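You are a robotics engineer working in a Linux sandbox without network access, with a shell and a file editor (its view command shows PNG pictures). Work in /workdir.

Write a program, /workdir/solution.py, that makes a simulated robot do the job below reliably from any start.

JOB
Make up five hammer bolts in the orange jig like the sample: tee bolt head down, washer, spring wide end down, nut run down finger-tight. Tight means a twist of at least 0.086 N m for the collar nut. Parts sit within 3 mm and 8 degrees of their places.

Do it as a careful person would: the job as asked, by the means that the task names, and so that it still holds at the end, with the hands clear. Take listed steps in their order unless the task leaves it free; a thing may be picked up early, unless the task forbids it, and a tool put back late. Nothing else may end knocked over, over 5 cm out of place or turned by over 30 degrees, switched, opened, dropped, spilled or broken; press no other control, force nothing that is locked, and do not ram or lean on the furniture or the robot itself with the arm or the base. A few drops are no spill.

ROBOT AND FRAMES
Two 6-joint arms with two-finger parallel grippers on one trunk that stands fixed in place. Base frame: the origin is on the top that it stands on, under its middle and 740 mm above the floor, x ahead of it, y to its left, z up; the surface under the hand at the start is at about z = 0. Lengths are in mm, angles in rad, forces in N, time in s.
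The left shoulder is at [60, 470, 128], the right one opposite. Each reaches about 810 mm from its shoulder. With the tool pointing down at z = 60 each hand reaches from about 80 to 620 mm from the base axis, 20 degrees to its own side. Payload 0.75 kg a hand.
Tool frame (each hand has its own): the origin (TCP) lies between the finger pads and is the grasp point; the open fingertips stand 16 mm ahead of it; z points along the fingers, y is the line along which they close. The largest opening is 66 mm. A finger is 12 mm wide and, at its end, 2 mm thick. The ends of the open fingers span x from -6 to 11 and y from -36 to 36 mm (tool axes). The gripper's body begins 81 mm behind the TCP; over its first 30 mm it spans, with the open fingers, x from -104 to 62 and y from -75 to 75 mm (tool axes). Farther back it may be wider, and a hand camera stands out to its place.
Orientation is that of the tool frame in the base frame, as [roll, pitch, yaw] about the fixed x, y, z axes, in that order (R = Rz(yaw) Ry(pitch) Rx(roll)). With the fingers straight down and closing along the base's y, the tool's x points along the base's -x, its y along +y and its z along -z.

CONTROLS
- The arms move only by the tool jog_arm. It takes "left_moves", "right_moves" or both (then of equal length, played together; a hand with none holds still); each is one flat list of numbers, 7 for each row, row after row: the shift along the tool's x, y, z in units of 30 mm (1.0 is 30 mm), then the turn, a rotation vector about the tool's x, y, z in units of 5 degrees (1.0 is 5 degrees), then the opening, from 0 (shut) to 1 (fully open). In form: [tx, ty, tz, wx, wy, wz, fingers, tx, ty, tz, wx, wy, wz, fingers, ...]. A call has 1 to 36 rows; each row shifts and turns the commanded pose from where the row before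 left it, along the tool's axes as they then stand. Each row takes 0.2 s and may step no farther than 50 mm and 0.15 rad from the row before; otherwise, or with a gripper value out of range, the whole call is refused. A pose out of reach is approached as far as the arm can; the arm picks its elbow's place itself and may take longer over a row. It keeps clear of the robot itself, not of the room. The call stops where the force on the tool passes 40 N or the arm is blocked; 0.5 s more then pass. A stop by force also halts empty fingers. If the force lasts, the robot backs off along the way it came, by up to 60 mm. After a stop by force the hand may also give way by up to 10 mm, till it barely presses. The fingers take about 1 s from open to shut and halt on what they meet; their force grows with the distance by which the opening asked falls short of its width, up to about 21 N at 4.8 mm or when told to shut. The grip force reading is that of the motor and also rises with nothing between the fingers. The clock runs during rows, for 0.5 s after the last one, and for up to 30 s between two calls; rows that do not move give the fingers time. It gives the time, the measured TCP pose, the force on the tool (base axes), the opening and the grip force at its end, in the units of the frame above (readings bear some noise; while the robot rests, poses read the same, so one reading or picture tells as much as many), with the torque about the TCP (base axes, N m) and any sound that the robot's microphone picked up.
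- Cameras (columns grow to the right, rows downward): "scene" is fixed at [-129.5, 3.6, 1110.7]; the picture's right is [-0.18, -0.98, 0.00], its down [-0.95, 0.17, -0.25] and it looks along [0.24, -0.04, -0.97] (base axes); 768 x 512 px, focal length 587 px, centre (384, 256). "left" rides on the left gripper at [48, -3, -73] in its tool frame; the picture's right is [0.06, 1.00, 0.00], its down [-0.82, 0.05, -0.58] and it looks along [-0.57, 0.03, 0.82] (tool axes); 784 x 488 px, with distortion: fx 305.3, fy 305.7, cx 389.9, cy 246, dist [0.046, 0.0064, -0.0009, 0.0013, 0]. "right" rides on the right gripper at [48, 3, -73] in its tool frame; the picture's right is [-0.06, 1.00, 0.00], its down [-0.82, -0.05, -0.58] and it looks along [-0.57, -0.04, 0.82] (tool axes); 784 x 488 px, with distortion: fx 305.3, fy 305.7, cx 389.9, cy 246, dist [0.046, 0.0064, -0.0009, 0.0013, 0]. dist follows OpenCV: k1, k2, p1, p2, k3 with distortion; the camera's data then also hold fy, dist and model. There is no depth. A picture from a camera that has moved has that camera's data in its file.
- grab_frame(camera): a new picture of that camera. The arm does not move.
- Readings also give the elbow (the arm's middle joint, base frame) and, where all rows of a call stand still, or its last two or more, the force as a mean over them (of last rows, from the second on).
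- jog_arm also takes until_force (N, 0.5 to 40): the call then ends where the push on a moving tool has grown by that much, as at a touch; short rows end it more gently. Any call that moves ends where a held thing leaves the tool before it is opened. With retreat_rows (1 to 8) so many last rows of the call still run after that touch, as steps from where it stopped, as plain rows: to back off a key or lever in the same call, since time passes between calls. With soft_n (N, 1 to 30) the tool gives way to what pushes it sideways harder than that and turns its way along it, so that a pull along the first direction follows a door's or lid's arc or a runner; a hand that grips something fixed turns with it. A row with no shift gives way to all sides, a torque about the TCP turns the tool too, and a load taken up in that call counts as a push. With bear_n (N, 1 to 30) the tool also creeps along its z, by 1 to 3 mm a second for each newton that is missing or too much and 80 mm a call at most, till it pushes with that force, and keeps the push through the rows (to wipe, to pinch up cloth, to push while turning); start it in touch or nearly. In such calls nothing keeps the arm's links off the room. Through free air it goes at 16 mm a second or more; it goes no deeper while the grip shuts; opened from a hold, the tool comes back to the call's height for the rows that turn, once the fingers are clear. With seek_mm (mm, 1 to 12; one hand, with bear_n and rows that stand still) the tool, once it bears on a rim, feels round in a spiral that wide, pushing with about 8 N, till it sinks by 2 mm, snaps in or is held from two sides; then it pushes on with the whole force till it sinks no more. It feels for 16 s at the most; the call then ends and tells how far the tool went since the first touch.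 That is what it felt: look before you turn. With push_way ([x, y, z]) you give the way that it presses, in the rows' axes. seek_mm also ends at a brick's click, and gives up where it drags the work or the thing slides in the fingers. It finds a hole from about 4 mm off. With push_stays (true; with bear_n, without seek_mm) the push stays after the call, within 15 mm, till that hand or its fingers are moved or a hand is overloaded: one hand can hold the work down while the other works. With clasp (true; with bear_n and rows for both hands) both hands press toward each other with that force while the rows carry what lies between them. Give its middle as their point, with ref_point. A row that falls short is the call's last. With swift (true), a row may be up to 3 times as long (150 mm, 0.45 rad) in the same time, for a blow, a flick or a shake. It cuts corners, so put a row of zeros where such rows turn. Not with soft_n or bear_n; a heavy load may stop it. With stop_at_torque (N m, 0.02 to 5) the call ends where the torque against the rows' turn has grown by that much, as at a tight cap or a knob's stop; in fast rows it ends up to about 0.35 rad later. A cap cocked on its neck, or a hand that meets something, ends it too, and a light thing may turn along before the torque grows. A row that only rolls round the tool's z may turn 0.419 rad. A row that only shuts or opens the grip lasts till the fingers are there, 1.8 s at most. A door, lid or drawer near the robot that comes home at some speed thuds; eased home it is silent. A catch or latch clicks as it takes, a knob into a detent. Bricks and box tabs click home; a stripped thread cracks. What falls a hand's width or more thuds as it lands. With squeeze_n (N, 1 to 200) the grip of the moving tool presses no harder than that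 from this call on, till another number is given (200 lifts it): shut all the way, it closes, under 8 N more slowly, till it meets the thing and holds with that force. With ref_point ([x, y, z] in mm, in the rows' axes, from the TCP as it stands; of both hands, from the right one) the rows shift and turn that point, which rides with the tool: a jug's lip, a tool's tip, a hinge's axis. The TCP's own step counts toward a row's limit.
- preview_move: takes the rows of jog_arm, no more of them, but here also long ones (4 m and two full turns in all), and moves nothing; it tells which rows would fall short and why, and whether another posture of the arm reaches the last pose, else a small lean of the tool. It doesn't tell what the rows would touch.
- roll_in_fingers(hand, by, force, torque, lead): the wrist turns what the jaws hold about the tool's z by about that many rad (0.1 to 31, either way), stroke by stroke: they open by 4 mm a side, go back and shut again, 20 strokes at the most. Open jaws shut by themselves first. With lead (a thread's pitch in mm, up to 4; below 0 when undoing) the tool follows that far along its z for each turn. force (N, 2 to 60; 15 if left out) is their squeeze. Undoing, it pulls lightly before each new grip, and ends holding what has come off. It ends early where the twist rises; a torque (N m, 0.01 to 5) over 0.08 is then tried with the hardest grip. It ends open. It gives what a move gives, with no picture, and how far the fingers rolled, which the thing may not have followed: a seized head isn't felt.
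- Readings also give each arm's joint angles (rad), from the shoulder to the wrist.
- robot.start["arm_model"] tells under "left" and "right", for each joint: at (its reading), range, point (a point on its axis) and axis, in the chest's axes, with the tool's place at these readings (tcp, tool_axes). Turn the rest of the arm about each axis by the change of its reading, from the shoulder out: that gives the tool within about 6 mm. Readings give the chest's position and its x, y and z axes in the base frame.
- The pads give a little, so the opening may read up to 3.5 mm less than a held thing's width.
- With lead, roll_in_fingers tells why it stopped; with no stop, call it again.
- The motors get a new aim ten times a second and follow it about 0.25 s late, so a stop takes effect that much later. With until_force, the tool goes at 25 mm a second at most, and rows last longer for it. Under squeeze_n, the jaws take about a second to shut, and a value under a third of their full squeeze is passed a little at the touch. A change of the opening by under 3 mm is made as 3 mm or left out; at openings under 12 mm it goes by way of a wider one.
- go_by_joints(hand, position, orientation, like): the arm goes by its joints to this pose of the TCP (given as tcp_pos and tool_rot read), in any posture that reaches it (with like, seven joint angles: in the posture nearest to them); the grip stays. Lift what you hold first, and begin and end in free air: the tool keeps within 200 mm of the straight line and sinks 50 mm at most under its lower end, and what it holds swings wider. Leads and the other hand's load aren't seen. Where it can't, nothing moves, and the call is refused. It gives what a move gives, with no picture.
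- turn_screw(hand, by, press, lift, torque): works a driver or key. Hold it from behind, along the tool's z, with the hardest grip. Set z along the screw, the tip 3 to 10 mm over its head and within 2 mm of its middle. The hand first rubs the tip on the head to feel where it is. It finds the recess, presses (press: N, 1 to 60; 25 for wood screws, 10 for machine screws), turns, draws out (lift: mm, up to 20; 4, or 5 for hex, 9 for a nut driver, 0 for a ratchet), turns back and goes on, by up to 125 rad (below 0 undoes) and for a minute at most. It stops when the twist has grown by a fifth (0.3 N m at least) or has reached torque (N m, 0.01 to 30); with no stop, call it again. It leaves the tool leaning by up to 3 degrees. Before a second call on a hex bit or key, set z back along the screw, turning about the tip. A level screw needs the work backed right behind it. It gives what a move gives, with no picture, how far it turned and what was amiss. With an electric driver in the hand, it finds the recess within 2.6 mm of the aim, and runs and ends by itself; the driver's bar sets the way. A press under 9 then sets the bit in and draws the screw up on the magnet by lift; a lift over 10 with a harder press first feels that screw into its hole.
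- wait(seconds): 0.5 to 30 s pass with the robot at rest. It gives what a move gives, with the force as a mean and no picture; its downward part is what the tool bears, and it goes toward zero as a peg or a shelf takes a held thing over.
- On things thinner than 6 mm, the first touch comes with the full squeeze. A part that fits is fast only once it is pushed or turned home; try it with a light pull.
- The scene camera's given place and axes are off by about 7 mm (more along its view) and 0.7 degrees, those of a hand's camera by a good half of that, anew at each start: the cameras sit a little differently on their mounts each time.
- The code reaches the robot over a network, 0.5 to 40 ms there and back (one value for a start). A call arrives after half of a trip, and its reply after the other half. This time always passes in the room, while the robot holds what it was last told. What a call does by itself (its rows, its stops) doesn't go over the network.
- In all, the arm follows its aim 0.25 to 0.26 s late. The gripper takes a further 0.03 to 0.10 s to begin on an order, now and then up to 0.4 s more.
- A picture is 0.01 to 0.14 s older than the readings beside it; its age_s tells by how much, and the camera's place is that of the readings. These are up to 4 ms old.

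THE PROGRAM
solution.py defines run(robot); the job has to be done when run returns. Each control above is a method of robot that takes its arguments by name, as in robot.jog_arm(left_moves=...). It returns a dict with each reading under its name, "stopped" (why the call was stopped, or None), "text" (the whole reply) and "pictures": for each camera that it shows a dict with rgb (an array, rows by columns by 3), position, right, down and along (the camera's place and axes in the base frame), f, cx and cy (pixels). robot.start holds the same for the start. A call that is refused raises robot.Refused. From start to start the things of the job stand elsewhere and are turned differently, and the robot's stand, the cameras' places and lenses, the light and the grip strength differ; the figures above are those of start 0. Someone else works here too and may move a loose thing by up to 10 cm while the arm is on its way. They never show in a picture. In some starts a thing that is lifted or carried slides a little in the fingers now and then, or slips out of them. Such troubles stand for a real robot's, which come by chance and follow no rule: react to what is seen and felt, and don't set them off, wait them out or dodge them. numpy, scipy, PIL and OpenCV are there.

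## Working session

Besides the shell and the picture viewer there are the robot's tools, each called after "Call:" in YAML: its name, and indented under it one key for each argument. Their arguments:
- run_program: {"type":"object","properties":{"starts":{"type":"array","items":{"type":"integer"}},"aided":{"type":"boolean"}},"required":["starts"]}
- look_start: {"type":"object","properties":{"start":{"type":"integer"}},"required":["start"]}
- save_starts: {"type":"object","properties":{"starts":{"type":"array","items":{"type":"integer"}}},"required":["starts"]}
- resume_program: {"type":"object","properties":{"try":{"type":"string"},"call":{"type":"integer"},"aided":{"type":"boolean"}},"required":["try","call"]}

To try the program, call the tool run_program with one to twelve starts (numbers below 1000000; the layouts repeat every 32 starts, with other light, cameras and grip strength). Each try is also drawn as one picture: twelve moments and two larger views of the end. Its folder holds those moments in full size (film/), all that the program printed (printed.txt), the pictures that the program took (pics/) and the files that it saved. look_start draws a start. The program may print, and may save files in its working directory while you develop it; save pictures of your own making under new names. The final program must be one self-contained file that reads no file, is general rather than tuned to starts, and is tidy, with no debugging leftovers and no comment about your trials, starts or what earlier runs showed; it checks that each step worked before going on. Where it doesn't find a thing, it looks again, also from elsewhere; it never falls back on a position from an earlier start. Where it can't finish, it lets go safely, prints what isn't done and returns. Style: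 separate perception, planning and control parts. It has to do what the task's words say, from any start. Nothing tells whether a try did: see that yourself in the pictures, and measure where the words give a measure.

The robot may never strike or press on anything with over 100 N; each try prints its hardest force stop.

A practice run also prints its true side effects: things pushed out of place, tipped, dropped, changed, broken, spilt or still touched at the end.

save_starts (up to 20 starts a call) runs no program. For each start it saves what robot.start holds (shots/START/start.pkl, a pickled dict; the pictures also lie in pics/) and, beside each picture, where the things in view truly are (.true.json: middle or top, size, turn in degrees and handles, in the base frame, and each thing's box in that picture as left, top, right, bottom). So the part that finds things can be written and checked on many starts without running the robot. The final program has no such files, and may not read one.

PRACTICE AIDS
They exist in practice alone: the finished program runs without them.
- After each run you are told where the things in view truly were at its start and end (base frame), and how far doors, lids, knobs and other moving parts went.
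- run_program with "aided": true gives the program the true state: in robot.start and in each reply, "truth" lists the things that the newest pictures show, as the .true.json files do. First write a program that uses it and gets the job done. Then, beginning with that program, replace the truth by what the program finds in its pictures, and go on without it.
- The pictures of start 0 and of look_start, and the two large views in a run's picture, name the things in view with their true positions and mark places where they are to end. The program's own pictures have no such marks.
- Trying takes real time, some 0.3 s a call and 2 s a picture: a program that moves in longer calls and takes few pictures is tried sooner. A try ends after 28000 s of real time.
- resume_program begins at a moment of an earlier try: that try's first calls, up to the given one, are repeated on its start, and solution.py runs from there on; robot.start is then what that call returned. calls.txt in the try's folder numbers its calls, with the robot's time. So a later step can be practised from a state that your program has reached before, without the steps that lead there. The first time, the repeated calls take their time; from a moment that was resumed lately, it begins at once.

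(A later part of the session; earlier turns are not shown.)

```bash
cd /workdir; cat src/e_planning.py src/e_zmoves.py
```

```text
# =============================================================================
# Planning: reach, clearance and paths
# =============================================================================

FULL_OPENING = 66.0
FINGERTIP = 16.0
WRIST_BEHIND = 200.0
WRIST_REACH = 598.0
EASY_REACH = 586.0
ELBOW_OUTWARD = 36.0
HAND_OUTWARD = 105.0
FAR = 60.0
TRAVEL_HEIGHTS = (0, 95, 120, 150, 185, 230, 280)


def upright(heading):
    """The tool's rotation with the fingers down and the camera looking toward the heading."""
    return turn(heading * Z) @ POINTING_DOWN


def elbow_room(chain, joints):
    """How much farther the elbow may swing out; a wall stands beside the robot's left foot."""
    return abs(chain.shoulder[1]) + ELBOW_OUTWARD - chain.elbow(joints)[1]


def joints_at(model, pose, reach=EASY_REACH):
    """The joint angles for a world pose in the elbow-up posture, or None."""
    chain = model.chain
    wrist = carry(inverse(model.base) @ pose, -WRIST_BEHIND * Z) - chain.shoulder
    if not 130 < length(wrist) < reach:
        return None
    waist, fold = bearing(wrist), 2 * np.arccos(length(wrist) / (WRIST_REACH + 10))
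    shoulder, elbow = np.arctan2(length(wrist[:2]), wrist[2]) - fold / 2 - 0.2, fold + 0.2
    roll = wrapped(bearing(-pose[:3, 0] @ model.base[:3, :3]) - waist)
    sense = np.sign(chain.axes[0, 2])
    seed = np.array([sense * waist, shoulder, elbow, 0, np.pi - shoulder - elbow, -sense * roll])
    joints = model.joints_for(pose, seed)
    if joints is None:
        return None
    joints[5] = wrapped(joints[5])
    easy = reach == EASY_REACH
    inside = (abs(joints - chain.limits.mean(1)) < np.ptp(chain.limits, axis=1) / 2 - (0.1 if easy else 0)).all()
    tucked = elbow_room(chain, joints) > (0 if easy else -12)
    return joints if inside and tucked and abs(joints[3]) < 1.3 and joints[4] > 0.25 else None


def joint_path(model, start, pose, pace):
    """Joint angles, row by row, that swing the tool round the shoulder to the pose, or None."""
    goal = joints_at(model, pose, WRIST_REACH)
    if goal is None:
        return None
    ends = np.array([model.tool(start)[:3, 3], pose[:3, 3]]) - model.shoulder
    radii, angles = length(ends[:, :2]), np.unwrap(np.arctan2(ends[:, 1], ends[:, 0]))
    way = length([np.diff(radii)[0], radii.max() * np.diff(angles)[0], np.diff(ends[:, 2])[0]])
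    twist = abs(goal - start)[[0, 3, 5]].sum() + abs((goal - start)[[1, 2, 4]].sum())
    count = int(np.ceil(1.3 * max(way / pace, twist / 0.11, 0.1)))
    path = []
    for share in np.arange(1, count + 1) / count:
        share -= 0.3 * np.sin(2 * np.pi * share) / (2 * np.pi)
        mix = np.array([1 - share, share])
        seed = mix @ [start, goal]
        position = model.shoulder + mix @ radii * toward(mix @ angles) + mix @ ends[:, 2] * Z
        joints = model.joints_for(frame(position, model.tool(seed)[:3, :3]), seed)
        path.append(seed if joints is None else joints)
    return path


def finger_balls(opening):
    rows = []
    for up, thick in ((0, 3), (8, 6), (18, 10), (30, 15), (42, 20), (55, 28), (70, 42)):
        across = np.linspace(-6 - 0.15 * up, 9 + 0.22 * up, 3)
        rows += [[x, side * (opening / 2 + y), FINGERTIP - up, up / 14]
                 for x in across for y in (0, thick) for side in (-1, 1)]
    return np.array(rows)


def body_balls():
    rail = itertools.product((-27, 0, 27), np.linspace(-69, 69, 7), (-87, -102), [9])
    bracket = itertools.product((-96, -74, -52), (-20, 0, 20), (-96, -135), [12])
    camera = itertools.product((38, 56), (-7, 7), [-70], [11])
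    wrist = itertools.product([0], [0], (-135, -170, -205), [42])
    return np.array([*rail, *bracket, *camera, *wrist])


def hand_balls(opening, held=None):
    """Balls (x, y, z, radius) in the tool frame that outline the hand and what it holds."""
    balls = [finger_balls(opening), body_balls()]
    if held is not None:
        corners = carry(held.pose, held.kind.shape.corners[::2])
        balls.append(np.c_[corners, np.zeros(len(corners))])
    return np.vstack(balls)


def robot_blocks(models):
    """The camera mast and the arms' feet."""
    mast = np.mean([model.base[:3, 3] for model in models], axis=0)
    blocks = [post(mast, 55, 80), post(mast - 10 * X, 36, 1000)]
    for model in models:
        blocks += [post(model.shoulder, 108, 20), post(model.shoulder, 68, 85), post(model.shoulder, 48, 200),
                   post(model.shoulder - 130 * X, 70, 75)]
    return blocks


class Space:
    """The free space among a set of obstacles, for one arm."""

    def __init__(self, model, blocks):
        self.model, self.blocks = model, np.array(blocks)

    def clearance(self, pose, balls):
        """How far the balls stay from the obstacles and from the side of the bench."""
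        points = carry(pose, balls[:, :3])
        extents = points @ FACES.T
        near = self.blocks[(extents.min(0) - self.blocks).max(1) < FAR]
        apart = (extents[:, None] - near).max(2).min(1, initial=FAR)
        sideways = abs(carry(inverse(self.model.base), points)[:, 1]) - abs(self.model.chain.shoulder[1])
        return (np.minimum(apart, HAND_OUTWARD - sideways) - balls[:, 3]).min()

    def around(self, pose):
        """The space without the low things that the fingertips are right over at this pose."""
        tip = carry(pose, FINGERTIP * Z)
        return Space(self.model, [low for low in self.blocks if low[-1] > JIG_TOP or outside(low, tip) > 0])

    def admits(self, pose, balls, margin):
        above_table = (carry(pose, balls[:, :3])[:, 2] - balls[:, 3]).min()
        return min(above_table, self.clearance(pose, balls)) >= margin and joints_at(self.model, pose) is not None

    def raised(self, pose, height):
        """The pose at that height, moved toward or from the shoulder until the arm can take it."""
        outward = unit((pose[:3, 3] - self.model.shoulder) * [1, 1, 0])
        for shift in sorted(range(-120, 161, 20), key=abs):
            moved = shifted(pose, shift * outward + max(0.0, height - pose[2, 3]) * Z)
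            if joints_at(self.model, moved) is not None:
                return moved
        return None

    def route(self, start, goal, balls, pace, heights):
        """The joint path to the goal at the first of the heights that is clear, or None."""
        begin = self.model.tool(start)
        margin = min(12.0, self.clearance(begin, balls) - 1.5, self.clearance(goal, balls) - 1.5)
        midway = bearing(begin[:3, 3] + goal[:3, 3] - 2 * self.model.shoulder)
        ahead = midway + np.clip(bearing(self.model.base[:3, 0]) - midway, -0.7, 0.7)
        detours = [[]] + [[frame(self.model.shoulder * [1, 1, 0] + 330 * toward(way), upright(way))]
                          for way in (midway, ahead)]
        for detour, height in itertools.product(detours, heights):
            stops = [begin, *detour, goal]
            stops = [self.raised(stop, height) for stop in stops if stop[2, 3] < height - 5] + [goal]
            path = self.through(start, stops, pace)
            if path and all(self.passes(joints, balls, margin) for joints in path):
                return path
        return None

    def through(self, start, stops, pace):
        path = [start]
        for stop in stops:
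            leg = None if stop is None else joint_path(self.model, path[-1], stop, pace)
            if leg is None:
                return None
            path += leg + leg[-1:]
        return path[1:-1]

    def passes(self, joints, balls, margin):
        tucked = elbow_room(self.model.chain, joints) > -15
        return tucked and self.clearance(self.model.tool(joints), balls) >= margin

    def viewpoint(self, target, distance, rotation, slant):
        """A tool pose, leaning if it must, that sees the target so far off the tool's axis, or None."""
        across = np.cross(unit((target - self.model.shoulder) * [1, 1, 0]), Z)
        aim = self.model.seat[:3, 3] + distance * turn(-slant * Y) @ Z
        for lean in (0, 0.12, -0.12, 0.25, -0.25, 0.38, -0.38, 0.5, -0.5, 0.62, 0.75):
            leaned = turn(lean * across) @ rotation
            pose = frame(target - leaned @ aim, leaned)
            if self.admits(pose, hand_balls(FULL_OPENING), 12):
                return pose
        return None


# =============================================================================
# Planning: how to take a part and how to set it down
# =============================================================================

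PAD_MIDDLE = 2.0
BOLT_TIP = BOLT.seat + BOLT.height
CRUISE = BOLT_TIP + 12
ON_ITS_SIDE = 95 * DEGREE
FINGERTIPS = finger_balls(0)[:12]
ALL_ROUND = np.arange(12) * np.pi / 6
LEANS = np.array([0, 8, -8, 16, -16, 25, -25, 35, -35, 45, -45, 55, -55]) * DEGREE


@dataclass
class Move:
    """A part, its width where it is gripped, and the tool's poses when it takes it and when it lets it go.

    With touch, the fingertips go down on to what the part lies on."""

    part: Part
    width: float
    touch: bool
    grasp: np.ndarray
    release: np.ndarray = None

    @property
    def opening(self):
        return min(FULL_OPENING, self.width + self.part.slack)

    @property
    def poise(self):
        """The pose in which the open hand is still free."""
        return shifted(self.grasp, 2 * self.touch * Z)

    @property
    def held(self):
        """The part in the tool frame."""
        return self.part.at(inverse(self.grasp) @ self.part.pose)

    def adapted(self, part):
        """The same move for the part as it has been seen since, or None if that differs too much."""
        old, shift = self.part, part.middle - self.part.middle
        axis, period = (2, 2 * np.pi) if old.lying else (0, old.kind.period if old.kind in (BOLT, NUT) else 1e-9)
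        swing = wrapped(bearing(part.pose[:3, axis]) - bearing(old.pose[:3, axis]), period)
        if part.kind is not old.kind or abs(part.tilt - old.tilt) > 0.3 or length(shift) > 7 or abs(swing) > 0.55:
            return None
        return replace(self, part=part, grasp=frame(part.middle, turn(swing * Z)) @ shifted(self.grasp, -old.middle))


def lean_of(pose):
    return np.arccos(np.clip(-pose[2, 2], -1, 1))


def lowest(pose, balls):
    return (carry(pose, balls[:, :3])[:, 2] - balls[:, 3]).min()


def above(pose, held=None):
    """The pose over this one from which the hand can move off; a hand that leans much also draws back."""
    back = 0.6 * pose[:3, 2] * [-1, -1, 0] * (lean_of(pose) > 0.5)
    return shifted(pose, max(20.0, CRUISE - lowest(pose, hand_balls(0, held))) * (Z + back))


def leaning(heading, lean):
    return turn(heading * Z) @ turn(lean * Y) @ POINTING_DOWN


def heading_of(pose):
    return bearing(np.cross(pose[:3, 1], Z))


def grip_headings(part, grip):
    """The headings of the hand that suit a grip; with costs."""
    if grip.line is not None:
        line = part.pose[:3, :3] @ grip.line
        return [(0, bearing(line) + spin) for spin in (-np.pi / 2, np.pi / 2) if abs(line[2]) < 0.35]
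    if part.lying:
        return [(0, bearing(part.pose[:3, 2]) + spin) for spin in (0, np.pi)]
    usual = ALL_ROUND[::2] if part.kind is NUT else ALL_ROUND
    spins = [(0, spin) for spin in usual] + [(8, spin) for spin in ALL_ROUND + np.pi / 12]
    return [(cost, bearing(part.pose[:3, 0]) + spin) for cost, spin in spins]


def grasps(part, fixtures):
    """The moves that put the pads well on the part with the fingertips clear of the ground; with costs.

    In a rack it is better to keep the fingertips over the rails, if they still reach the part."""
    kind = part.kind
    pad = [0.0 if kind is NUT else PAD_MIDDLE, 0, FINGERTIP - kind.bite]
    for rank, grip in enumerate([kind.grip] if part.upright else kind.other_grips):
        point = carry(part.pose, grip.point)
        for (cost, heading), lean in itertools.product(grip_headings(part, grip), LEANS):
            rotation = leaning(heading, lean)
            pose = frame(point - rotation @ pad, rotation)
            tips, ground = lowest(pose, FINGERTIPS), fixtures.ground(point)
            if part.tumbled and fixtures.near_rack(point, 12):
                reachable = RACK_TOP - tips < kind.bite - 1
                ground, cost = (RACK_TOP, cost) if reachable else (ground, cost + 80)
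            grasp = shifted(pose, max(0.0, ground + 0.4 - tips) * Z)
            yield cost + 15 * rank, Move(part, grip.width, tips < ground + 2, grasp)


def standing_lean(held):
    """The tool's lean at which the held part stands upright."""
    return np.arctan2(held.pose[0, 2], -held.pose[2, 2])


def seated(held, rotation, pocket):
    """The tool's pose at which the held part sits over the pocket, with about that rotation."""
    if held.kind is not NUT:
        axis = rotation @ held.pose[:3, 2]
        rotation = turn(np.cross(axis, Z)) @ rotation
    if held.kind is BOLT:
        rotation = turn(wrapped(np.pi / 2 - bearing(rotation @ held.pose[:3, 0]), np.pi) * Z) @ rotation
    return frame(pocket + held.kind.seat * Z - rotation @ held.pose[:3, 3], rotation)


def onto_pocket(held, pocket):
    """The tool's poses that seat an upright part over the pocket."""
    lean = standing_lean(held)
    if abs(lean) < (0.03 if held.kind is NUT else 0.3):
        for heading in (0, np.pi) if held.kind is BOLT else ALL_ROUND:
            yield 0.0, seated(held, leaning(heading, lean), pocket)


def lowered(held, rotation, spot):
    """The tool's pose that has the held part over the spot and as low as the hand allows."""
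    pose = frame(spot - rotation @ held.middle, rotation)
    balls = hand_balls(0)
    low = min(carry(pose @ held.pose, held.kind.shape.corners)[:, 2].min(),
              lowest(pose, FINGERTIPS), lowest(pose, balls[len(FINGERTIPS):]) - 4)
    return shifted(pose, (0.5 - low) * Z)


def rights_from(held):
    """The tilt about the closing line from which the held part surely falls back on its underside."""
    corners = held.kind.shape.corners
    foot = abs(corners[corners[:, 2] < 1] @ np.cross(held.pose[1, :3], Z)).max()
    return 0.6 * (np.arctan2(foot, held.kind.balance) - 12 * DEGREE)


def onto_table(held, spot, tilt):
    """The tool's poses that set the part down on the spot; with costs.

    The tilt is 0 to stand it up, ON_ITS_SIDE, or None to leave it as it comes. A part that will lie
    should point away from the camera mast, so that a hand can lean over it."""
    standing = standing_lean(held)
    if tilt is None:
        leans = [(80, 0.0)]
    elif abs(held.pose[1, 2]) < 0.3:
        leans = [(0, standing - np.sign(standing) * tilt)]
        leans += [(6, standing - np.sign(standing) * rights_from(held))] * bool(tilt == 0 and abs(standing) > 0.6)
    else:
        leans = []
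    for cost, lean in leans:
        pose = lowered(held, leaning(0, lean), 0 * Z)
        fall = Part(held.kind, pose @ held.pose).floor
        if abs(lean) < LEANS.max() + 0.02 and (fall < 8 or tilt is None):
            for release in (frame(spot, turn(heading * Z)) @ pose for heading in ALL_ROUND):
                yield cost + fall / 2 - 12 * (tilt != 0) * (release @ held.pose)[0, 2], release


def strain(model, pose):
    """How awkward a pose is for the arm: leaning, and looking back at the shoulder."""
    twist = wrapped(heading_of(pose) - bearing(pose[:3, 3] - model.shoulder))
    return (lean_of(pose) / (12 * DEGREE)) ** 2 + (twist / (100 * DEGREE)) ** 2


def approachable(space, pose, opening, margin, held):
    """Whether the hand can come down to the pose and go up from it."""
    space, balls, top = space.around(pose), hand_balls(opening), above(pose, held)
    return (lowest(pose, balls[len(FINGERTIPS):]) > 2
            and all(space.clearance(shifted(pose, share * (top - pose)[:3, 3]), balls) >= margin
                    for share in np.linspace(0, 1, 4))
            and joints_at(space.model, top) is not None and joints_at(space.model, pose) is not None)


def plan_move(space, takings, releases, allowed):
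    """The easiest of the takings, completed by one of releases(held), or None.

    The arm has the last word on each pose by allowed(pose)."""
    options = []
    for effort, move in takings:
        if joints_at(space.model, move.grasp) is not None:
            effort += strain(space.model, move.grasp)
            options += [(effort + cost + strain(space.model, release), replace(move, release=release))
                        for cost, release in releases(move.held)]
    options.sort(key=lambda option: option[0])
    known = {}

    def works(move, pose, margin):
        key = (margin, np.round(pose * [50, 50, 50, 0.5]).astype(int).tobytes())
        if key not in known:
            known[key] = approachable(space, pose, move.opening, margin, move.held) and allowed(pose)
        return known[key]

    for margin, (_, move) in itertools.product((7.0, 2.0), options):
        if works(move, move.grasp, margin) and works(move, move.release, margin):
            return move
    return None


def free_spots(models, obstacles, near):
    """Free places on the table, first those that lie nearest to both arms and to a place."""
    grid = np.stack(np.meshgrid(np.arange(-240, 150, 20.0), np.arange(-400, 400, 25.0), [0]), -1).reshape(-1, 3)
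    room = np.min([outside(obstacle, grid) for obstacle in obstacles], axis=0)
    reach = np.max([length((grid - model.shoulder)[:, :2]) for model in models], axis=0)
    cost = reach + 0.05 * length(grid - near) - np.minimum(room, 75)
    chosen = []
    for spot in grid[np.argsort(cost)][room[np.argsort(cost)] > 45]:
        if all(length(spot - other) > 45 for other in chosen):
            chosen.append(spot)
    return chosen[:10]
```

```bash
cd /workdir; cat src/d_zparts.py
```

```text
# =============================================================================
# Perception: finding the parts
# =============================================================================

RESTING = (4, 4, 0.3, 0.01, 0.01, 0.25)
TUMBLED = (4, 4, 4, 0.25, 0.25, 0.25)
GRIPPED = (1.5, 0.3, 1, 0.005, 0.04, 0.03)
SEATED = (3, 3, 0.03, 0.002, 0.002, 0.1)
SEATED_WELL = (1.5, 1.5, 0.1, 0.005, 0.005, 0.2)
STACKED = (3, 3, 1.5, 0.03, 0.03, 0.2)
THREADED = (0.7, 0.7, 3, 0.02, 0.02, 0.2)
SEEN_IN_STACK = {BOLT: 0.25, WASHER: 0.25, SPRING: 0.08, NUT: 0.35}


def edges_at(view, shape, pose):
    """The points and tangents, in the world, of the edges that a shape at this pose turns to the camera."""
    points, tangents = shape.edges(carry(inverse(pose), view.eye))
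    return carry(pose, points), tangents @ pose[:3, :3].T


def edge_merits(view, points, tangents, shifts, blur):
    """For each shift (pixels), how well the edges lie on those of metal in the picture."""
    pixels, normals = view.outline(points, tangents)
    moved = pixels + shifts[:, None]
    merits = view.agreement(moved, normals, blur) * view.lookup(view.near_metal, moved) - 0.15
    return (merits * view.shows(moved)).mean(1)


def match(view, shape, pose, reach):
    """Slides the shape's edges over the picture by up to so many pixels.

    Returns the merit of the best place and the pose that is shifted there, level."""
    points, tangents = edges_at(view, shape, pose)
    step = max(2, round(reach / 7))
    shifts = lattice(np.arange(-(reach // step), reach // step + 1) * step, 2)
    merits, middle = edge_merits(view, points, tangents, shifts, 0.75 * step), points.mean(0)
    best = view.on_level(view.project(middle) + shifts[merits.argmax()], middle[2])[0]
    return merits.max(), shifted(pose, best - middle)


def edge_support(view, shape, pose):
    """How well the shape's edges agree with the picture, and the share of them that is in sight."""
    pixels, normals = view.outline(*edges_at(view, shape, pose))
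    shown = view.shows(pixels)
    agreement = view.agreement(pixels, normals, 0.6) * view.lookup(view.near_metal, pixels)
    return max(0.0, agreement[shown].sum()) / max(shown.sum(), 1), shown.mean()


def overlap(view, shape, pose):
    """How well the shape's silhouette coincides with the metal round it, from 0 to 1."""
    outline = view.project(carry(pose, shape.corners))
    border = max(2, round(5 * view.focal[0] / length(pose[:3, 3] - view.eye)))
    low = np.clip(outline.min(0).astype(int) - border, 0, view.size - 1)
    high = np.clip(outline.max(0).astype(int) + border + 1, low + 1, view.size)
    window = np.s_[low[1]:high[1], low[0]:high[0]]
    canvas = np.zeros(view.free[window].shape, np.uint8)
    shape.paint(canvas, lambda points: np.int32((view.project(carry(pose, points)) - low) * 2 ** FINE_BITS))
    inside, metal = canvas * view.free[window], view.metal[window]
    return (inside * metal).sum() / (np.maximum(inside, metal).sum() + 1)


def likeness(view, shape, pose):
    agreement, shown = edge_support(view, shape, pose)
    return np.sqrt(agreement) * overlap(view, shape, pose) * min(1.0, shown / 0.75)


def fit_shape(views, shape, pose, spread, radii=(4, 2.5, 2)):
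    """The pose near the given one that puts the shape's edges on those of the pictures."""
    step = np.zeros(6)
    for radius in radii:
        now, traces = nudged(pose, step), []
        for view in views:
            points, tangents = shape.edges(carry(inverse(now), view.eye))
            pixels, normals = view.outline(carry(now, points), tangents @ now[:3, :3].T)
            edges, seen = view.trace(pixels, normals, radius, any_edge)
            seen &= view.agreement(edges, normals, 0.6) > 0.2
            traces.append((view, points[seen], edges[seen], normals[seen]))

        def misses(x):
            return np.concatenate([((view.project(carry(nudged(pose, x), points)) - edges) * normals).sum(1)
                                   for view, points, edges, normals in traces])

        step = fit_edges(misses, step, POSE_STEPS, spread, max(radius / 3, 0.8), rounds=2)[0]
    return nudged(pose, step)


def spots(view):
    """The pixels where a patch of metal of about a part's size lies."""
    scale = view.focal[0] / view.eye[2]
    edgy = cv2.dilate(length(view.edge_field(0.6)), np.ones((int(6 * scale) + 1,) * 2)) > 0.5
    metal = cv2.morphologyEx(view.metal, cv2.MORPH_OPEN, np.ones((2, 2))) * edgy
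    density = cv2.GaussianBlur(metal, (0, 0), 11 * scale) - 0.7 * cv2.blur(view.metal, (int(70 * scale),) * 2)
    peaks = (density == cv2.dilate(density, np.ones((int(28 * scale),) * 2))) & (density > 0.12)
    peaks = np.argwhere(peaks)[:, ::-1].astype(float)
    return peaks[view.shows(peaks, 10)]


def headings(kind, tilt):
    """The headings worth trying for a part that rests at this tilt."""
    if 0 < tilt < np.pi:
        return np.arange(16) * np.pi / 8
    count = {BOLT: 8, WASHER: 1, SPRING: 8, NUT: 3}[kind]
    return np.arange(count) / count * kind.period


def fitted(views, kind, pose, spread=RESTING):
    pose = fit_shape(views, kind.shape, pose, spread)
    return Part(kind, pose, likeness(views[-1], kind.shape, pose))


def refined(view, part):
    """A part fitted anew to a very close picture, and rated by its edges alone."""
    shape = part.kind.shape
    pose = fit_shape([view], shape, part.pose, RESTING)
    if part.kind in (BOLT, NUT) and part.upright:
        spins = [pose @ frame(rotation=turn(spin * DEGREE * Z)) for spin in range(-16, 17, 2)]
        pose = fit_shape([view], shape, max(spins, key=lambda pose: edge_support(view, shape, pose)), RESTING, (2.5, 2))
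    return replace(part, pose=pose, score=edge_support(view, shape, pose)[0])


def identify(view, pixel, fixtures, reach=13.0):
    """The parts, of any kind and however they rest, that best explain the picture near the pixel."""
    tries = []
    for kind in KINDS:
        for tilt in kind.rests:
            middle = Part(kind, kind.resting(tilt, 0, 0 * Z)).middle[2]
            for height in fixtures.supports(kind, view.on_level(pixel, middle + RACK_PLATE)[0]):
                place = view.on_level(pixel, middle + height)[0] - middle * Z
                pixels = int(reach * view.focal[0] / (view.eye[2] - middle))
                found = [match(view, kind.shape, kind.resting(tilt, heading, place), pixels)
                         for heading in headings(kind, tilt)]
                found.sort(key=lambda item: -item[0])
                tries += [Part(kind, pose, likeness(view, kind.shape, pose)) for _, pose in found[:2]]
    tries.sort(key=lambda part: -part.score)
    return sorted((fitted([view], part.kind, part.pose) for part in tries[:7]), key=merit, reverse=True)


def confirmed(views, part):
    """The part as fitted to, and rated by, all the pictures that have it in plain sight."""
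    shape = part.kind.shape
    views = [view for view in views if length((part.middle - view.eye)[:2]) < 1.2 * view.eye[2]
             and view.shows(view.project(carry(part.pose, shape.corners))).mean() > 0.8]
    if len(views) < 2:
        return Part(part.kind, part.pose, 0.85 * part.score)
    pose = fit_shape(views, shape, part.pose, RESTING, (3, 2))
    scores = sorted(likeness(view, shape, fit_shape([view], shape, pose, (1, 1, 0.1, 0.01, 0.01, 0.01), (2,)))
                    for view in views)
    return Part(part.kind, pose, np.mean(scores[-max(2, len(scores) - 1):]))


def merit(part):
    """The score, less for a part that does not stand as such parts mostly do."""
    return part.score * (1.0 if part.tilt < 0.3 else 0.85)


def covers(part, view, pixel):
    outline = cv2.convexHull(view.project(carry(part.pose, part.kind.shape.corners)).astype(np.float32))
    return cv2.pointPolygonTest(outline, tuple(pixel), True) > -2


def find_parts(views, fixtures, allowed, known=()):
    """The loose parts, besides the known ones, that the pictures show at allowed places, the surest first."""
    found = []
    for view in views:
        for pixel in spots(view):
            place = view.on_level(pixel, 12)[0]
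            if (not allowed(place) or length((place - view.eye)[:2]) > 1.1 * view.eye[2]
                    or any(covers(part, view, pixel) for part in [*known, *(p for p in found if p.score > SURE)])):
                continue
            tries = [part for part in identify(view, pixel, fixtures) if part.score > FAINT]
            found += sorted((confirmed(views, part) for part in tries[:5]), key=merit)[-1:]
    parts = []
    for part in sorted(found, key=merit, reverse=True):
        if part.score > FAINT and all(length((part.middle - other.middle)[:2]) > 22 for other in [*known, *parts]):
            parts.append(part)
    return parts


def blanked(view, parts):
    """The picture without these parts."""
    canvas = np.zeros(view.free.shape, np.uint8)
    for part in parts:
        for piece in part.kind.shape.pieces:
            cv2.fillConvexPoly(canvas, cv2.convexHull(np.int32(view.project(carry(part.pose, piece.corners)))), 1)
    return view.without(widened(canvas, 4))


def heaps(views, middle, half, step):
    """The places round the middle where the pictures agree on a lump of metal, each with its density."""
    grid = np.stack(np.meshgrid(*[np.arange(-h, h, step) for h in half], np.arange(2, 42, step)), -1)
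    grid, votes = grid + middle * [1, 1, 0], 0
    for view in views:
        pixels = view.project(grid)
        steep = length((grid - view.eye)[..., :2]) < 1.2 * view.eye[2]
        votes = votes + steep * view.shows(pixels) * (view.lookup(cv2.blur(view.metal, (3, 3)), pixels) - 0.55)
    filled = votes > 0.5
    slabs = 1.0 * ndimage.maximum_filter1d(filled, int(12 / step))
    close, wide = (ndimage.gaussian_filter(slabs, (blur / step, blur / step, 0), mode="nearest") for blur in (9, 35))
    density, points = (close - wide).max(2), grid[filled]
    peaks = (density == ndimage.maximum_filter(density, int(40 / step))) & (density > 0.15) & (wide.max(2) < 0.3)
    return [(points[length((points - peak)[:, :2]) < 32].mean(0), value)
            for peak, value in zip(grid[peaks][:, 0], density[peaks])]


def attitudes(kind):
    """Rotations that come near to every way in which a part of this kind can lie."""
    pace = 0.22 if kind is BOLT else 0.3
    for tilt in np.arange(0, (np.pi / 2 if kind is WASHER else np.pi) + 0.1, pace):
        for heading in np.linspace(0, 2 * np.pi, 1 + int(2 * np.pi * abs(np.sin(tilt)) / pace), endpoint=False):
            for spin in headings(kind, 0)[::1 if kind is NUT else 2]:
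                yield turn(heading * Z) @ turn(tilt * X) @ turn(spin * Z)


def fitted_freely(views, kind, pose):
    """A part fitted with all its freedom, and rated by the three best pictures; less if it sinks into the table."""
    part = Part(kind, fit_shape(views, kind.shape, pose, TUMBLED, (7, 5, 3, 2, 2)), tumbled=True)
    scores = sorted(likeness(view, kind.shape, part.pose) for view in views)
    return replace(part, score=np.mean(scores[-3:]) * np.interp(part.floor, [-8, -2], [0.5, 1]))


def find_tumbled(views, kind, place):
    """The part of this kind, lying in any way at the place, that best explains the pictures."""
    shape, shifts, tries = kind.shape, lattice(np.arange(-7.5, 8, 3), 3), []
    moves = [view.project(place + shifts) - view.project(place) for view in views]
    for rotation in attitudes(kind):
        pose = frame(place - rotation @ shape.edges(1000 * X)[0].mean(0), rotation)
        merits = sum(edge_merits(view, *edges_at(view, shape, pose), move, 2.5) for view, move in zip(views, moves))
        tries.append((merits.max(), shifted(pose, shifts[merits.argmax()])))
    tries.sort(key=lambda item: -item[0])
    best = max((fitted_freely(views, kind, pose) for _, pose in tries[:12]), key=lambda part: part.score)
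    spun = [best.pose @ frame(rotation=turn(spin * DEGREE * Z)) for spin in (-30, -15, 15, 30)]
    return max([best] + [fitted_freely(views, kind, pose) for pose in spun], key=lambda part: part.score)


class Imprint:
    """The edges that a part shows in one close picture, set back onto its shape."""

    def __init__(self, view, part):
        view = view.seen_from(inverse(part.pose) @ view.pose)
        canvas = np.zeros(view.free.shape, np.uint8)
        part.kind.shape.paint(canvas, lambda points: np.int32(view.project(points) * 2 ** FINE_BITS))
        ridges = cv2.Canny(np.uint8(view.colour.clip(0, 255)), 25, 50, L2gradient=True) > 0
        pixels = np.argwhere(ridges & view.free & (cv2.dilate(canvas, np.ones((5, 5))) > 0))[::2, ::-1]
        known = part.kind.shape.edges(view.eye)[0]
        depths = length(known - view.eye)[length(pixels[:, None] - view.project(known)).argmin(1)]
        doubled = view.lookup(view.edge_field(0.6), pixels)
        angles = np.arctan2(doubled[:, 1], doubled[:, 0]) / 2
        self.points = view.eye + unit(view.rays(pixels)) * depths[:, None]
        self.tangents = np.c_[-np.sin(angles), np.cos(angles)] @ view.pose[:3, :2].T

    def edges(self, eye):
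        return self.points, self.tangents

    def support(self, view, pose, blur):
        pixels, normals = view.outline(carry(pose, self.points), self.tangents @ pose[:3, :3].T)
        shown = view.shows(pixels)
        return view.agreement(pixels, normals, blur)[shown].sum() / max(shown.sum(), 0.7 * len(shown))


def find_again(view, part, others, spread):
    """A part by its imprint: near its last pose, or near one of the others if that fits clearly better."""
    others = sorted(others, key=lambda pose: -part.imprint.support(view, pose, 1.5))
    poses = [fit_shape([view], part.imprint, pose, spread) for pose in [part.pose] + others[:4]]
    scores = np.array([part.imprint.support(view, pose, 0.6) for pose in poses])
    best = np.argmax(scores * [1.1, 1, 1, 1, 1])
    return replace(part, pose=poses[best], score=scores[best])


def find_held(view, held):
    """The held part in the tool frame, allowing for a slide or a swivel between the pads."""
    pivot = frame([PAD_MIDDLE, 0, FINGERTIP - held.kind.bite])
    slides = [z * Z for z in range(-4, 14)] + [x * X + z * Z for x in (-6, -4, -2, 2, 4, 6) for z in (0, 4)]
    slips = [nudged(pivot, np.r_[slide, swivel * Y]) @ inverse(pivot) @ held.pose
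             for slide, swivel in itertools.product(slides, np.arange(-5, 6) * 5 * DEGREE)]
    return find_again(view.seen_from(inverse(view.tool) @ view.pose), held, slips, GRIPPED)


def find_seated(view, part, pocket):
    """A part that has just been let go, supposing that it has come to rest in its seat."""
    seated = frame(pocket + part.kind.seat * Z, turn(np.cross(part.pose[:3, 2], Z)) @ part.pose[:3, :3])
    others = [shifted(seated, shift) for shift in lattice(range(-4, 5), 2) @ [X, Y]]
    return find_again(view, part.at(seated), others, SEATED)


def find_nut(view, pocket, height):
    """The nut on the pocket's bolt, at about that height, in a picture from between the fingers."""
    tries = [match(view, NUT.shape, frame(pocket + height * Z, turn(spin * Z)), 6) for spin in headings(NUT, 0)]
    return max((fitted([view], NUT, pose, STACKED) for _, pose in tries), key=lambda part: part.score)


def sideways(view, kind, pocket, nut):
    """How far the washer or the spring under a nut lies off the pocket's axis, along the fingers' closing line."""
    screens = [Cylinder(13.5, nut.pose[2, 3], 80), Cylinder(10 if kind is WASHER else 6.5, 0, 80)]
    shifts = lattice(np.arange(-4, 4.1, 0.4), 2) @ [X, Y]
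    merits = []
    for spin in headings(kind, 0):
        pose = frame(pocket + kind.seat * Z, turn(spin * Z))
        points, tangents = edges_at(view, kind.shape, pose)
        seen = ~np.any([screen.hides(points - pocket, view.eye - pocket) for screen in screens], axis=0)
        pixels, normals = view.project(points[seen] + shifts[:, None]), view.outline(points[seen], tangents[seen])[1]
        merits.append((view.agreement(pixels, normals, 0.8) * view.shows(pixels)).mean(1))
    return shifts[np.max(merits, axis=0).argmax()] @ view.tool[:3, 1]


def read_stack(view, pocket):
    """The parts that a pocket holds, from the bolt up, in a picture from the side."""
    stack = []
    for kind in KINDS:
        def support(pose):
            return edge_support(view, kind.shape, pose)[0]

        heights = kind.seat + np.arange(0, 13 if kind is NUT else 1, 2.0)
        spins = [np.pi / 2] if kind is BOLT else headings(kind, 0)
        poses = sorted((frame(pocket + z * Z, turn(spin * Z)) for z in heights for spin in spins), key=support)
        pose = max((fit_shape([view], kind.shape, pose, THREADED if kind is NUT else SEATED_WELL)
                    for pose in poses[-4:]), key=support)
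        stack.append(Part(kind, pose, support(pose)))
    note("stacked", *[p.score for p in stack], stack[-1].pose[2, 3] - NUT.seat)
    return stack[:max([i + 1 for i, part in enumerate(stack) if part.score > SEEN_IN_STACK[part.kind]] + [0])]
```

```bash
cd /workdir; cat src/f_control.py; cat tmp/x31.py; cat dev/drops.py; cat dev/devtail.py
```

```text
# =============================================================================
# Control: one arm
# =============================================================================

OUT_OF_REACH = "out of reach"


class Setback(Exception):
    """A step did not work out."""


class Lost(Setback):
    """A part is not where it was thought to be; it may be near the place."""

    def __init__(self, message, place=None):
        super().__init__(message)
        self.place = place


class Arm:
    """Moves one arm to poses in the world frame and looks through its camera."""

    ROWS_PER_CALL = 36
    MOST_TRIM = np.array([5, 16, 16, 5, 6, 6]) * 1e-3

    def __init__(self, robot, side):
        self.robot, self.side, self.reading = robot, side, robot.start
        self.outward = 1 if side == "left" else -1
        self.chain = Chain(robot.start["arm_model"][side], robot.start["chest position"])
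        self.model = Calibration(self.chain, inverse(self.read_pose) @ View(robot.start["pictures"][side]).given)
        self.command = self.read_pose
        self.opening = self.fingers = self.grip_gap = FULL_OPENING
        self.held = None
        self.gains = None
        self.trim = np.zeros(6)
        self.failed_at = []

    def read(self, name):
        return self.reading[f"{self.side}_{name}"]

    @property
    def read_pose(self):
        return frame(self.read("tcp_pos"), Rotation.from_euler("xyz", self.read("tool_rot")).as_matrix())

    @property
    def joints(self):
        return self.chain.sharpen(np.array(self.read("joint angles"))[Chain.MOVING], self.read_pose)

    @property
    def pose(self):
        return self.model.tool(self.joints)

    @property
    def wrist(self):
        """The last joint's angle, counted clockwise as seen from the arm."""
        return self.joints[5] * np.sign(self.chain.axes[5] @ self.chain.tool[:3, 2])

    @property
    def gap(self):
        return self.read("gripper_width")

    @property
    def twist(self):
        """The torque against a clockwise roll of the hand, with the wrist's friction."""
        return -np.dot(self.read("torque"), self.read_pose[:3, 2])

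    def friction(self, joints):
        """How far the joints sag from their aim at rest, and how far either side of that they stick."""
        reach = length((self.chain.pose(joints)[:3, 3] - self.chain.shoulder)[:2])
        sag = np.array([0.3, 0.046 * reach, 7.0, -0.6, -0.3, 0.0]) * 1e-3
        return sag + self.trim, np.array([2.6, 5 + 0.031 * reach, 7.0, 1.2, 3.1, 3.6]) * 1e-3

    def aim_for(self, joints):
        """The commanded pose that holds the arm at these joint angles."""
        return self.chain.pose(joints - self.friction(joints)[0])

    def distance(self, pose):
        return length(pose[:3, 3] - self.pose[:3, 3])

    def check_grip(self):
        if self.held and (self.gap < 0.6 * self.grip_gap or "left the tool" in (self.reading["stopped"] or "")):
            name, self.held = self.held.kind.name, None
            raise Lost(f"a {name} slipped out of the fingers", carry(self.pose, FINGERTIP * Z))

    def look(self, tag=None):
        """A picture, placed in the world, with the joints and the tool's pose at that moment."""
        view = View(self.robot.grab_frame(camera=self.side)["pictures"][self.side])
        view.joints = self.joints
        view.free = past_fingers(view, self.model.seat, self.gap)
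        if self.gains is None:
            self.gains = np.float32(white_balance(view))
        view.gains = self.gains
        return self.place(view)

    def place(self, view):
        view.tool = self.model.tool(view.joints)
        view.pose = view.tool @ self.model.seat
        return view

    def rows(self, commands):
        """The rows for these commanded poses, none too long; the fingers move first."""
        rows = [np.zeros(6)] if self.opening != self.fingers else []
        for command in commands:
            step = difference(inverse(self.command) @ command, np.eye(4))
            most = 0.41 if length(step[:5]) < 1e-7 else 0.145
            count = int(max(length(step[:3]) / 48, length(step[3:]) / most)) + 1
            origin = self.command
            for share in np.arange(1, count + 1) / count:
                pose = origin @ nudged(np.eye(4), share * step)
                rows.append(difference(inverse(self.command) @ pose, np.eye(4)))
                self.command = pose
        self.fingers = self.opening
        return rows

    def moves(self, rows):
        """The argument that gives the robot these rows."""
        rows = [[*row[:3] / 30, *row[3:] / (5 * DEGREE), self.opening / FULL_OPENING] for row in rows]
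        return {f"{self.side}_moves": np.round(rows, 6).ravel().tolist()}

    def jog(self, commands, **options):
        """Plays commanded poses, one a row. Returns why the arm stopped short, or None."""
        rows = self.rows(commands)
        for first in range(0, len(rows), self.ROWS_PER_CALL):
            try:
                self.reading = self.robot.jog_arm(**self.moves(rows[first:first + self.ROWS_PER_CALL]), **options)
            except self.robot.Refused as refusal:
                self.lose_command()
                raise Setback(f"a move was refused ({refusal})") from refusal
            if self.reading["stopped"] or OUT_OF_REACH in self.reading["text"]:
                self.lose_command()
                return self.reading["stopped"] or OUT_OF_REACH
        return None

    def lose_command(self):
        """After a stop, the robot's commanded pose is only known roughly."""
        self.command = self.aim_for(self.joints)

    def allows(self, pose):
        """Whether the robot would bring the hand down to the pose, and has not failed there before."""
        if any(length(difference(pose, other) / [8, 8, 8, 0.2, 0.2, 0.2]) < 1 for other in self.failed_at):
            return False
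        if length((pose[:3, 3] - self.model.shoulder)[:2]) > 260:
            return True
        start, goal = self.joints, joints_at(self.model, pose)
        poses = [shifted(self.chain.pose(start + share * (goal - start)), (60 + 90 * np.sin(np.pi * share)) * Z)
                 for share in np.arange(1, 7) / 6]
        inward = unit((self.chain.shoulder - poses[-1][:3, 3]) * [1, 1, 0])
        poses += [shifted(self.chain.pose(goal), 4 * inward + height * Z) for height in (25, -3)]
        rows = [difference(inverse(a) @ b, np.eye(4)) for a, b in zip([self.command] + poses, poses)]
        try:
            short = re.search(r"fall short: row ([\d, ]+)", self.robot.preview_move(**self.moves(rows))["text"])
        except self.robot.Refused:
            return True
        return not short or str(len(rows)) not in re.findall(r"\d+", short[1])

    def restart(self):
        """Tells the robot its commanded pose afresh, in free air; rows alone let it drift."""
        command = self.aim_for(self.joints)
        with contextlib.suppress(self.robot.Refused):
            self.reading = self.robot.go_by_joints(
                hand=self.side, position=command[:3, 3].tolist(), like=np.insert(self.joints, 2, 0).tolist(),
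                orientation=Rotation.from_matrix(command[:3, :3]).as_euler("xyz").tolist())
            self.command = command

    def follow(self, path, free=True, **options):
        """Leads the joints along a path, commanding ahead of it by their friction and sag."""
        path = np.array(path)
        ways = np.clip(np.diff(path, axis=0, prepend=[self.joints]) / 7e-4, -1, 1)
        if len(path) > 2:
            ways[-1] = np.clip((path[-1] - path[-3]) / 7e-4, -1, 1)
        sags, bands = np.swapaxes([self.friction(joints) for joints in path], 0, 1)
        commands = [self.chain.pose(aim) for aim in path - sags + ways * bands]
        commands += [commands[-1], self.aim_for(path[-1])] if free else []
        stop = self.jog(commands, **options)
        self.check_grip()
        if free and not stop:
            learnt = self.trim + 0.3 * np.clip(self.joints - path[-1], -0.01, 0.01)
            self.trim = np.clip(learnt, -self.MOST_TRIM, self.MOST_TRIM)
        return stop

    def go(self, pose, pace=12, **options):
        """Moves the short way to a pose nearby."""
        path = joint_path(self.model, self.joints, pose, pace)
        if path is None:
            raise Setback(f"a pose is beyond the {self.side} arm's reach")
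        return self.follow(path, **options)

    def travel(self, pose, blocks):
        """Moves to a pose through free air, past the obstacles; takes a higher way if it is stopped."""
        space, balls = Space(self.model, blocks), hand_balls(max(self.gap, self.opening), self.held)
        for heights in (TRAVEL_HEIGHTS, TRAVEL_HEIGHTS[4:]):
            self.restart()
            path = space.route(self.joints, pose, balls, 20 if self.held else 28, heights)
            if path is None:
                raise Setback(f"the {self.side} arm finds no clear way")
            stop = self.follow(path)
            if self.distance(pose) < 12:
                return self.restart() if stop else None
        raise Setback(f"the {self.side} arm was stopped on its way")

    def settle(self, pose, across=0.6, upright=1.0, tries=6):
        """Corrects the pose until the tool stands within so many millimetres of it."""
        trim = self.trim
        for _ in range(tries):
            miss = difference(pose, self.pose)
            if length(miss[:2]) < across and abs(miss[2]) < upright and length(miss[3:]) < 0.8 * DEGREE:
                return True
            joints = self.model.joints_for(pose, self.joints)
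            if joints is None or self.follow([joints]):
                break
        self.trim = (trim + self.trim) / 2
        return False

    def press(self, pose, depth):
        """Lowers the tool from just over the pose until it bears lightly on what is there."""
        joints = self.model.joints_for(shifted(pose, -depth * Z), self.joints)
        return OUT_OF_REACH if joints is None else self.follow([(joints + self.joints) / 2, joints], free=False)

    def roll(self, angle, pace=0.4, **options):
        """Turns the hand about its own axis."""
        count = int(np.ceil(abs(angle) / pace))
        shares = np.arange(1, count + 1) / count
        origin, begin = self.command, self.wrist
        stop = self.jog([origin @ frame(rotation=turn(share * angle * Z)) for share in shares], **options)
        if stop:
            self.command = origin @ frame(rotation=turn((self.wrist - begin) * Z))
        return stop

    def wiggle(self):
        """Rolls the hand a little either way."""
        return self.jog([self.command @ frame(rotation=turn(0.07 * side * Z)) for side in (1, 1, -1, -1, 0, 0)])

    def rest(self):
        self.reading = self.robot.wait(seconds=0.5)
        return self

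    def set_opening(self, opening):
        self.opening = opening
        self.jog([self.command])
        return self.gap
# practice harness: lets parts fall on purpose, to exercise the recovery; nuts are only set on
PATIENCE = 9
_take = Job.take
def take(self, arm, move):
    if len(self.robot.log) > 1500: raise KeyboardInterrupt
    ok = _take(self, arm, move)
    rng = self.__dict__.setdefault('rng', np.random.default_rng(int(abs(self.robot.start['left_tcp_pos'][0]) * 10) + SEED))
    if ok and not move.part.tumbled and getattr(self, 'dropped_at', -1) != self.progress() and rng.random() < DROP[move.part.kind.name]:
        self.dropped_at = self.progress()
        if rng.random() < 0.25:
            goal = shifted(arm.pose, rng.uniform(0.2, 0.9) * (above(move.release, arm.held) - arm.pose)[:3, 3])
            with contextlib.suppress(Setback): arm.travel(goal, self.blocks(arm))
        name, arm.held = arm.held.kind.name, None
        arm.set_opening(min(66, arm.gap + 8)); arm.opening = 0; arm.fingers = 0
        note('DROP', name, carry(arm.pose, FINGERTIP * Z))
        arm.opening = 40
        raise Lost(f'dev drop {name}', carry(arm.pose, FINGERTIP * Z))
    return ok
Job.take = take
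def run_down(self, arm, index):
    self.sight_nut(arm, index, min(self.stacks[index][-1].pose[2, 3], NUT_PERCH)); self.rise(arm)
    self.tight.add(index); self.unsure.discard(index)
    if len(self.tight) == 5: raise KeyboardInterrupt
Job.run_down = run_down
_print0 = print
_run0 = run
def run(robot):
    try: _run0(robot)
    except KeyboardInterrupt: print('stop at', robot.bench.progress())
SEED = 0
DROP = dict(bolt=0.5, washer=0.3, spring=0.4, nut=0.4)
QUIET = True
import sys,glob,re
def short(l):
    w=l.split(); t=w[1]; r=lambda x:str(round(float(x.strip('[]'))))
    if t=='DROP': return f'\n {w[0]} DROP {w[2]} ({r(w[3])},{r(w[4])})'
    if t=='studied': return f'={w[2][0]}({r(w[3])},{r(w[4])},f{r(w[6])})'
    if t=='STUDY': return 'S:'+(' '.join(w[9:]) if w[-1]!='nothing' else f'0@({r(w[2])},{r(w[3])})')
    if t=='RELAY': return f'R{w[3][0]}{r(w[-5])}/{r(w[-4])}w{w[-3]}>{r(w[-1])}'
    if t=='DIRECT': return f'D{w[2][0]}'
    if t=='SURVEY': return 'SURVEY'
    if t=='PRINT' and 'dev drop' not in l: return f'[{w[0]} '+' '.join(w[3:])[:38]+']'
    if t=='!!': return '!'+('40N' if 'limit' in l else 'touch' if 'changed' in l else 'left' if 'left the' in l else l[12:50])
    if t in('seated','pressed'): return 'ok'
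    if t=='wiggle': return 'wiggle'
    if t=='refined': return 'rf'+w[2]
    if t=='low' and float(w[2])<0.35: return 'low'+w[2]
for d in sys.argv[1:]:
    print('==',d,end='')
    s=' '.join(filter(None,(short(l) for l in open(d+'/notes.txt'))))
    s=re.sub(r'( D[bwsn] ok)+',lambda m:f' ({len(m[0])//6} ok)',s)
    print(s)


import pickle as _pickle, time as _time, copy as _copy, os as _os
exec(open('/workdir/dev/state.py').read())
_init = Bench.__init__
def _logged_init(self, robot):
    _init(self, robot); robot.bench = self
Bench.__init__ = _logged_init
class Logged:
    def __init__(s, robot):
        s._r = robot; s.start = robot.start; s.truth = None; s.Refused = robot.Refused; s.log = []; s.notes = []; s.lines = []; s.tag = None
    def __getattr__(s, name):
        def call(**k):
            o = getattr(s._r, name)(**k)
            lean = dict(o); lean['pictures'] = {c: {a: b for a, b in p.items() if a != 'rgb'} for c, p in (o.get('pictures') or {}).items()}
            s.log.append((name, k, lean))
            if 'truth' in o: s.truth = o['truth']
            extra = [l for l in o['text'].split('\n') if 'sound' in l or 'hear' in l]
            if extra or o.get('stopped') and 'stop_at_torque' not in k: note('!!', o.get('stopped'), *extra)
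            return o
        return call
    def save(s):
        _pickle.dump((s.start, s.log, s.notes), open('log.pkl', 'wb')); open('notes.txt', 'w').write('\n'.join(s.lines) + '\n')
def note(*a):
    f = lambda x: f'{x:.2f}' if isinstance(x, (float, np.floating)) else str(np.round(x, 1).tolist()).replace(',', '') if isinstance(x, np.ndarray) else str(x)
    _robot.lines.append(f'{len(_robot.log)} ' + ' '.join(f(x) for x in a if x is not None))
_print = print
def print(*a, **k):
    note('PRINT', *a)
    if not (globals().get('QUIET') and str(a[0]).startswith('Setback')): _print(*a, **k)
_look = Arm.look
def _logged_look(self, tag=None):
    v = _look(self)
    self.robot.notes.append(dict(call=len(self.robot.log), side=self.side, pose=v.pose, tool=v.tool, joints=v.joints, gap=self.gap, tag=tag or self.robot.tag, state=_copy.deepcopy(dump_state(self.robot.bench)), truth=self.robot.truth))
    return v
Arm.look = _logged_look
_run = run
def run(robot):
    global _robot
    _robot = r = Logged(robot); t = _time.process_time(); w = _time.time()
    try: _run(r)
    except Exception:
        import traceback; print('CRASH', traceback.format_exc()[-700:])
    finally:
        print('calls', len(r.log), 'cpu', round(_time.process_time() - t), 'wall', round(_time.time() - w)); r.save()
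```

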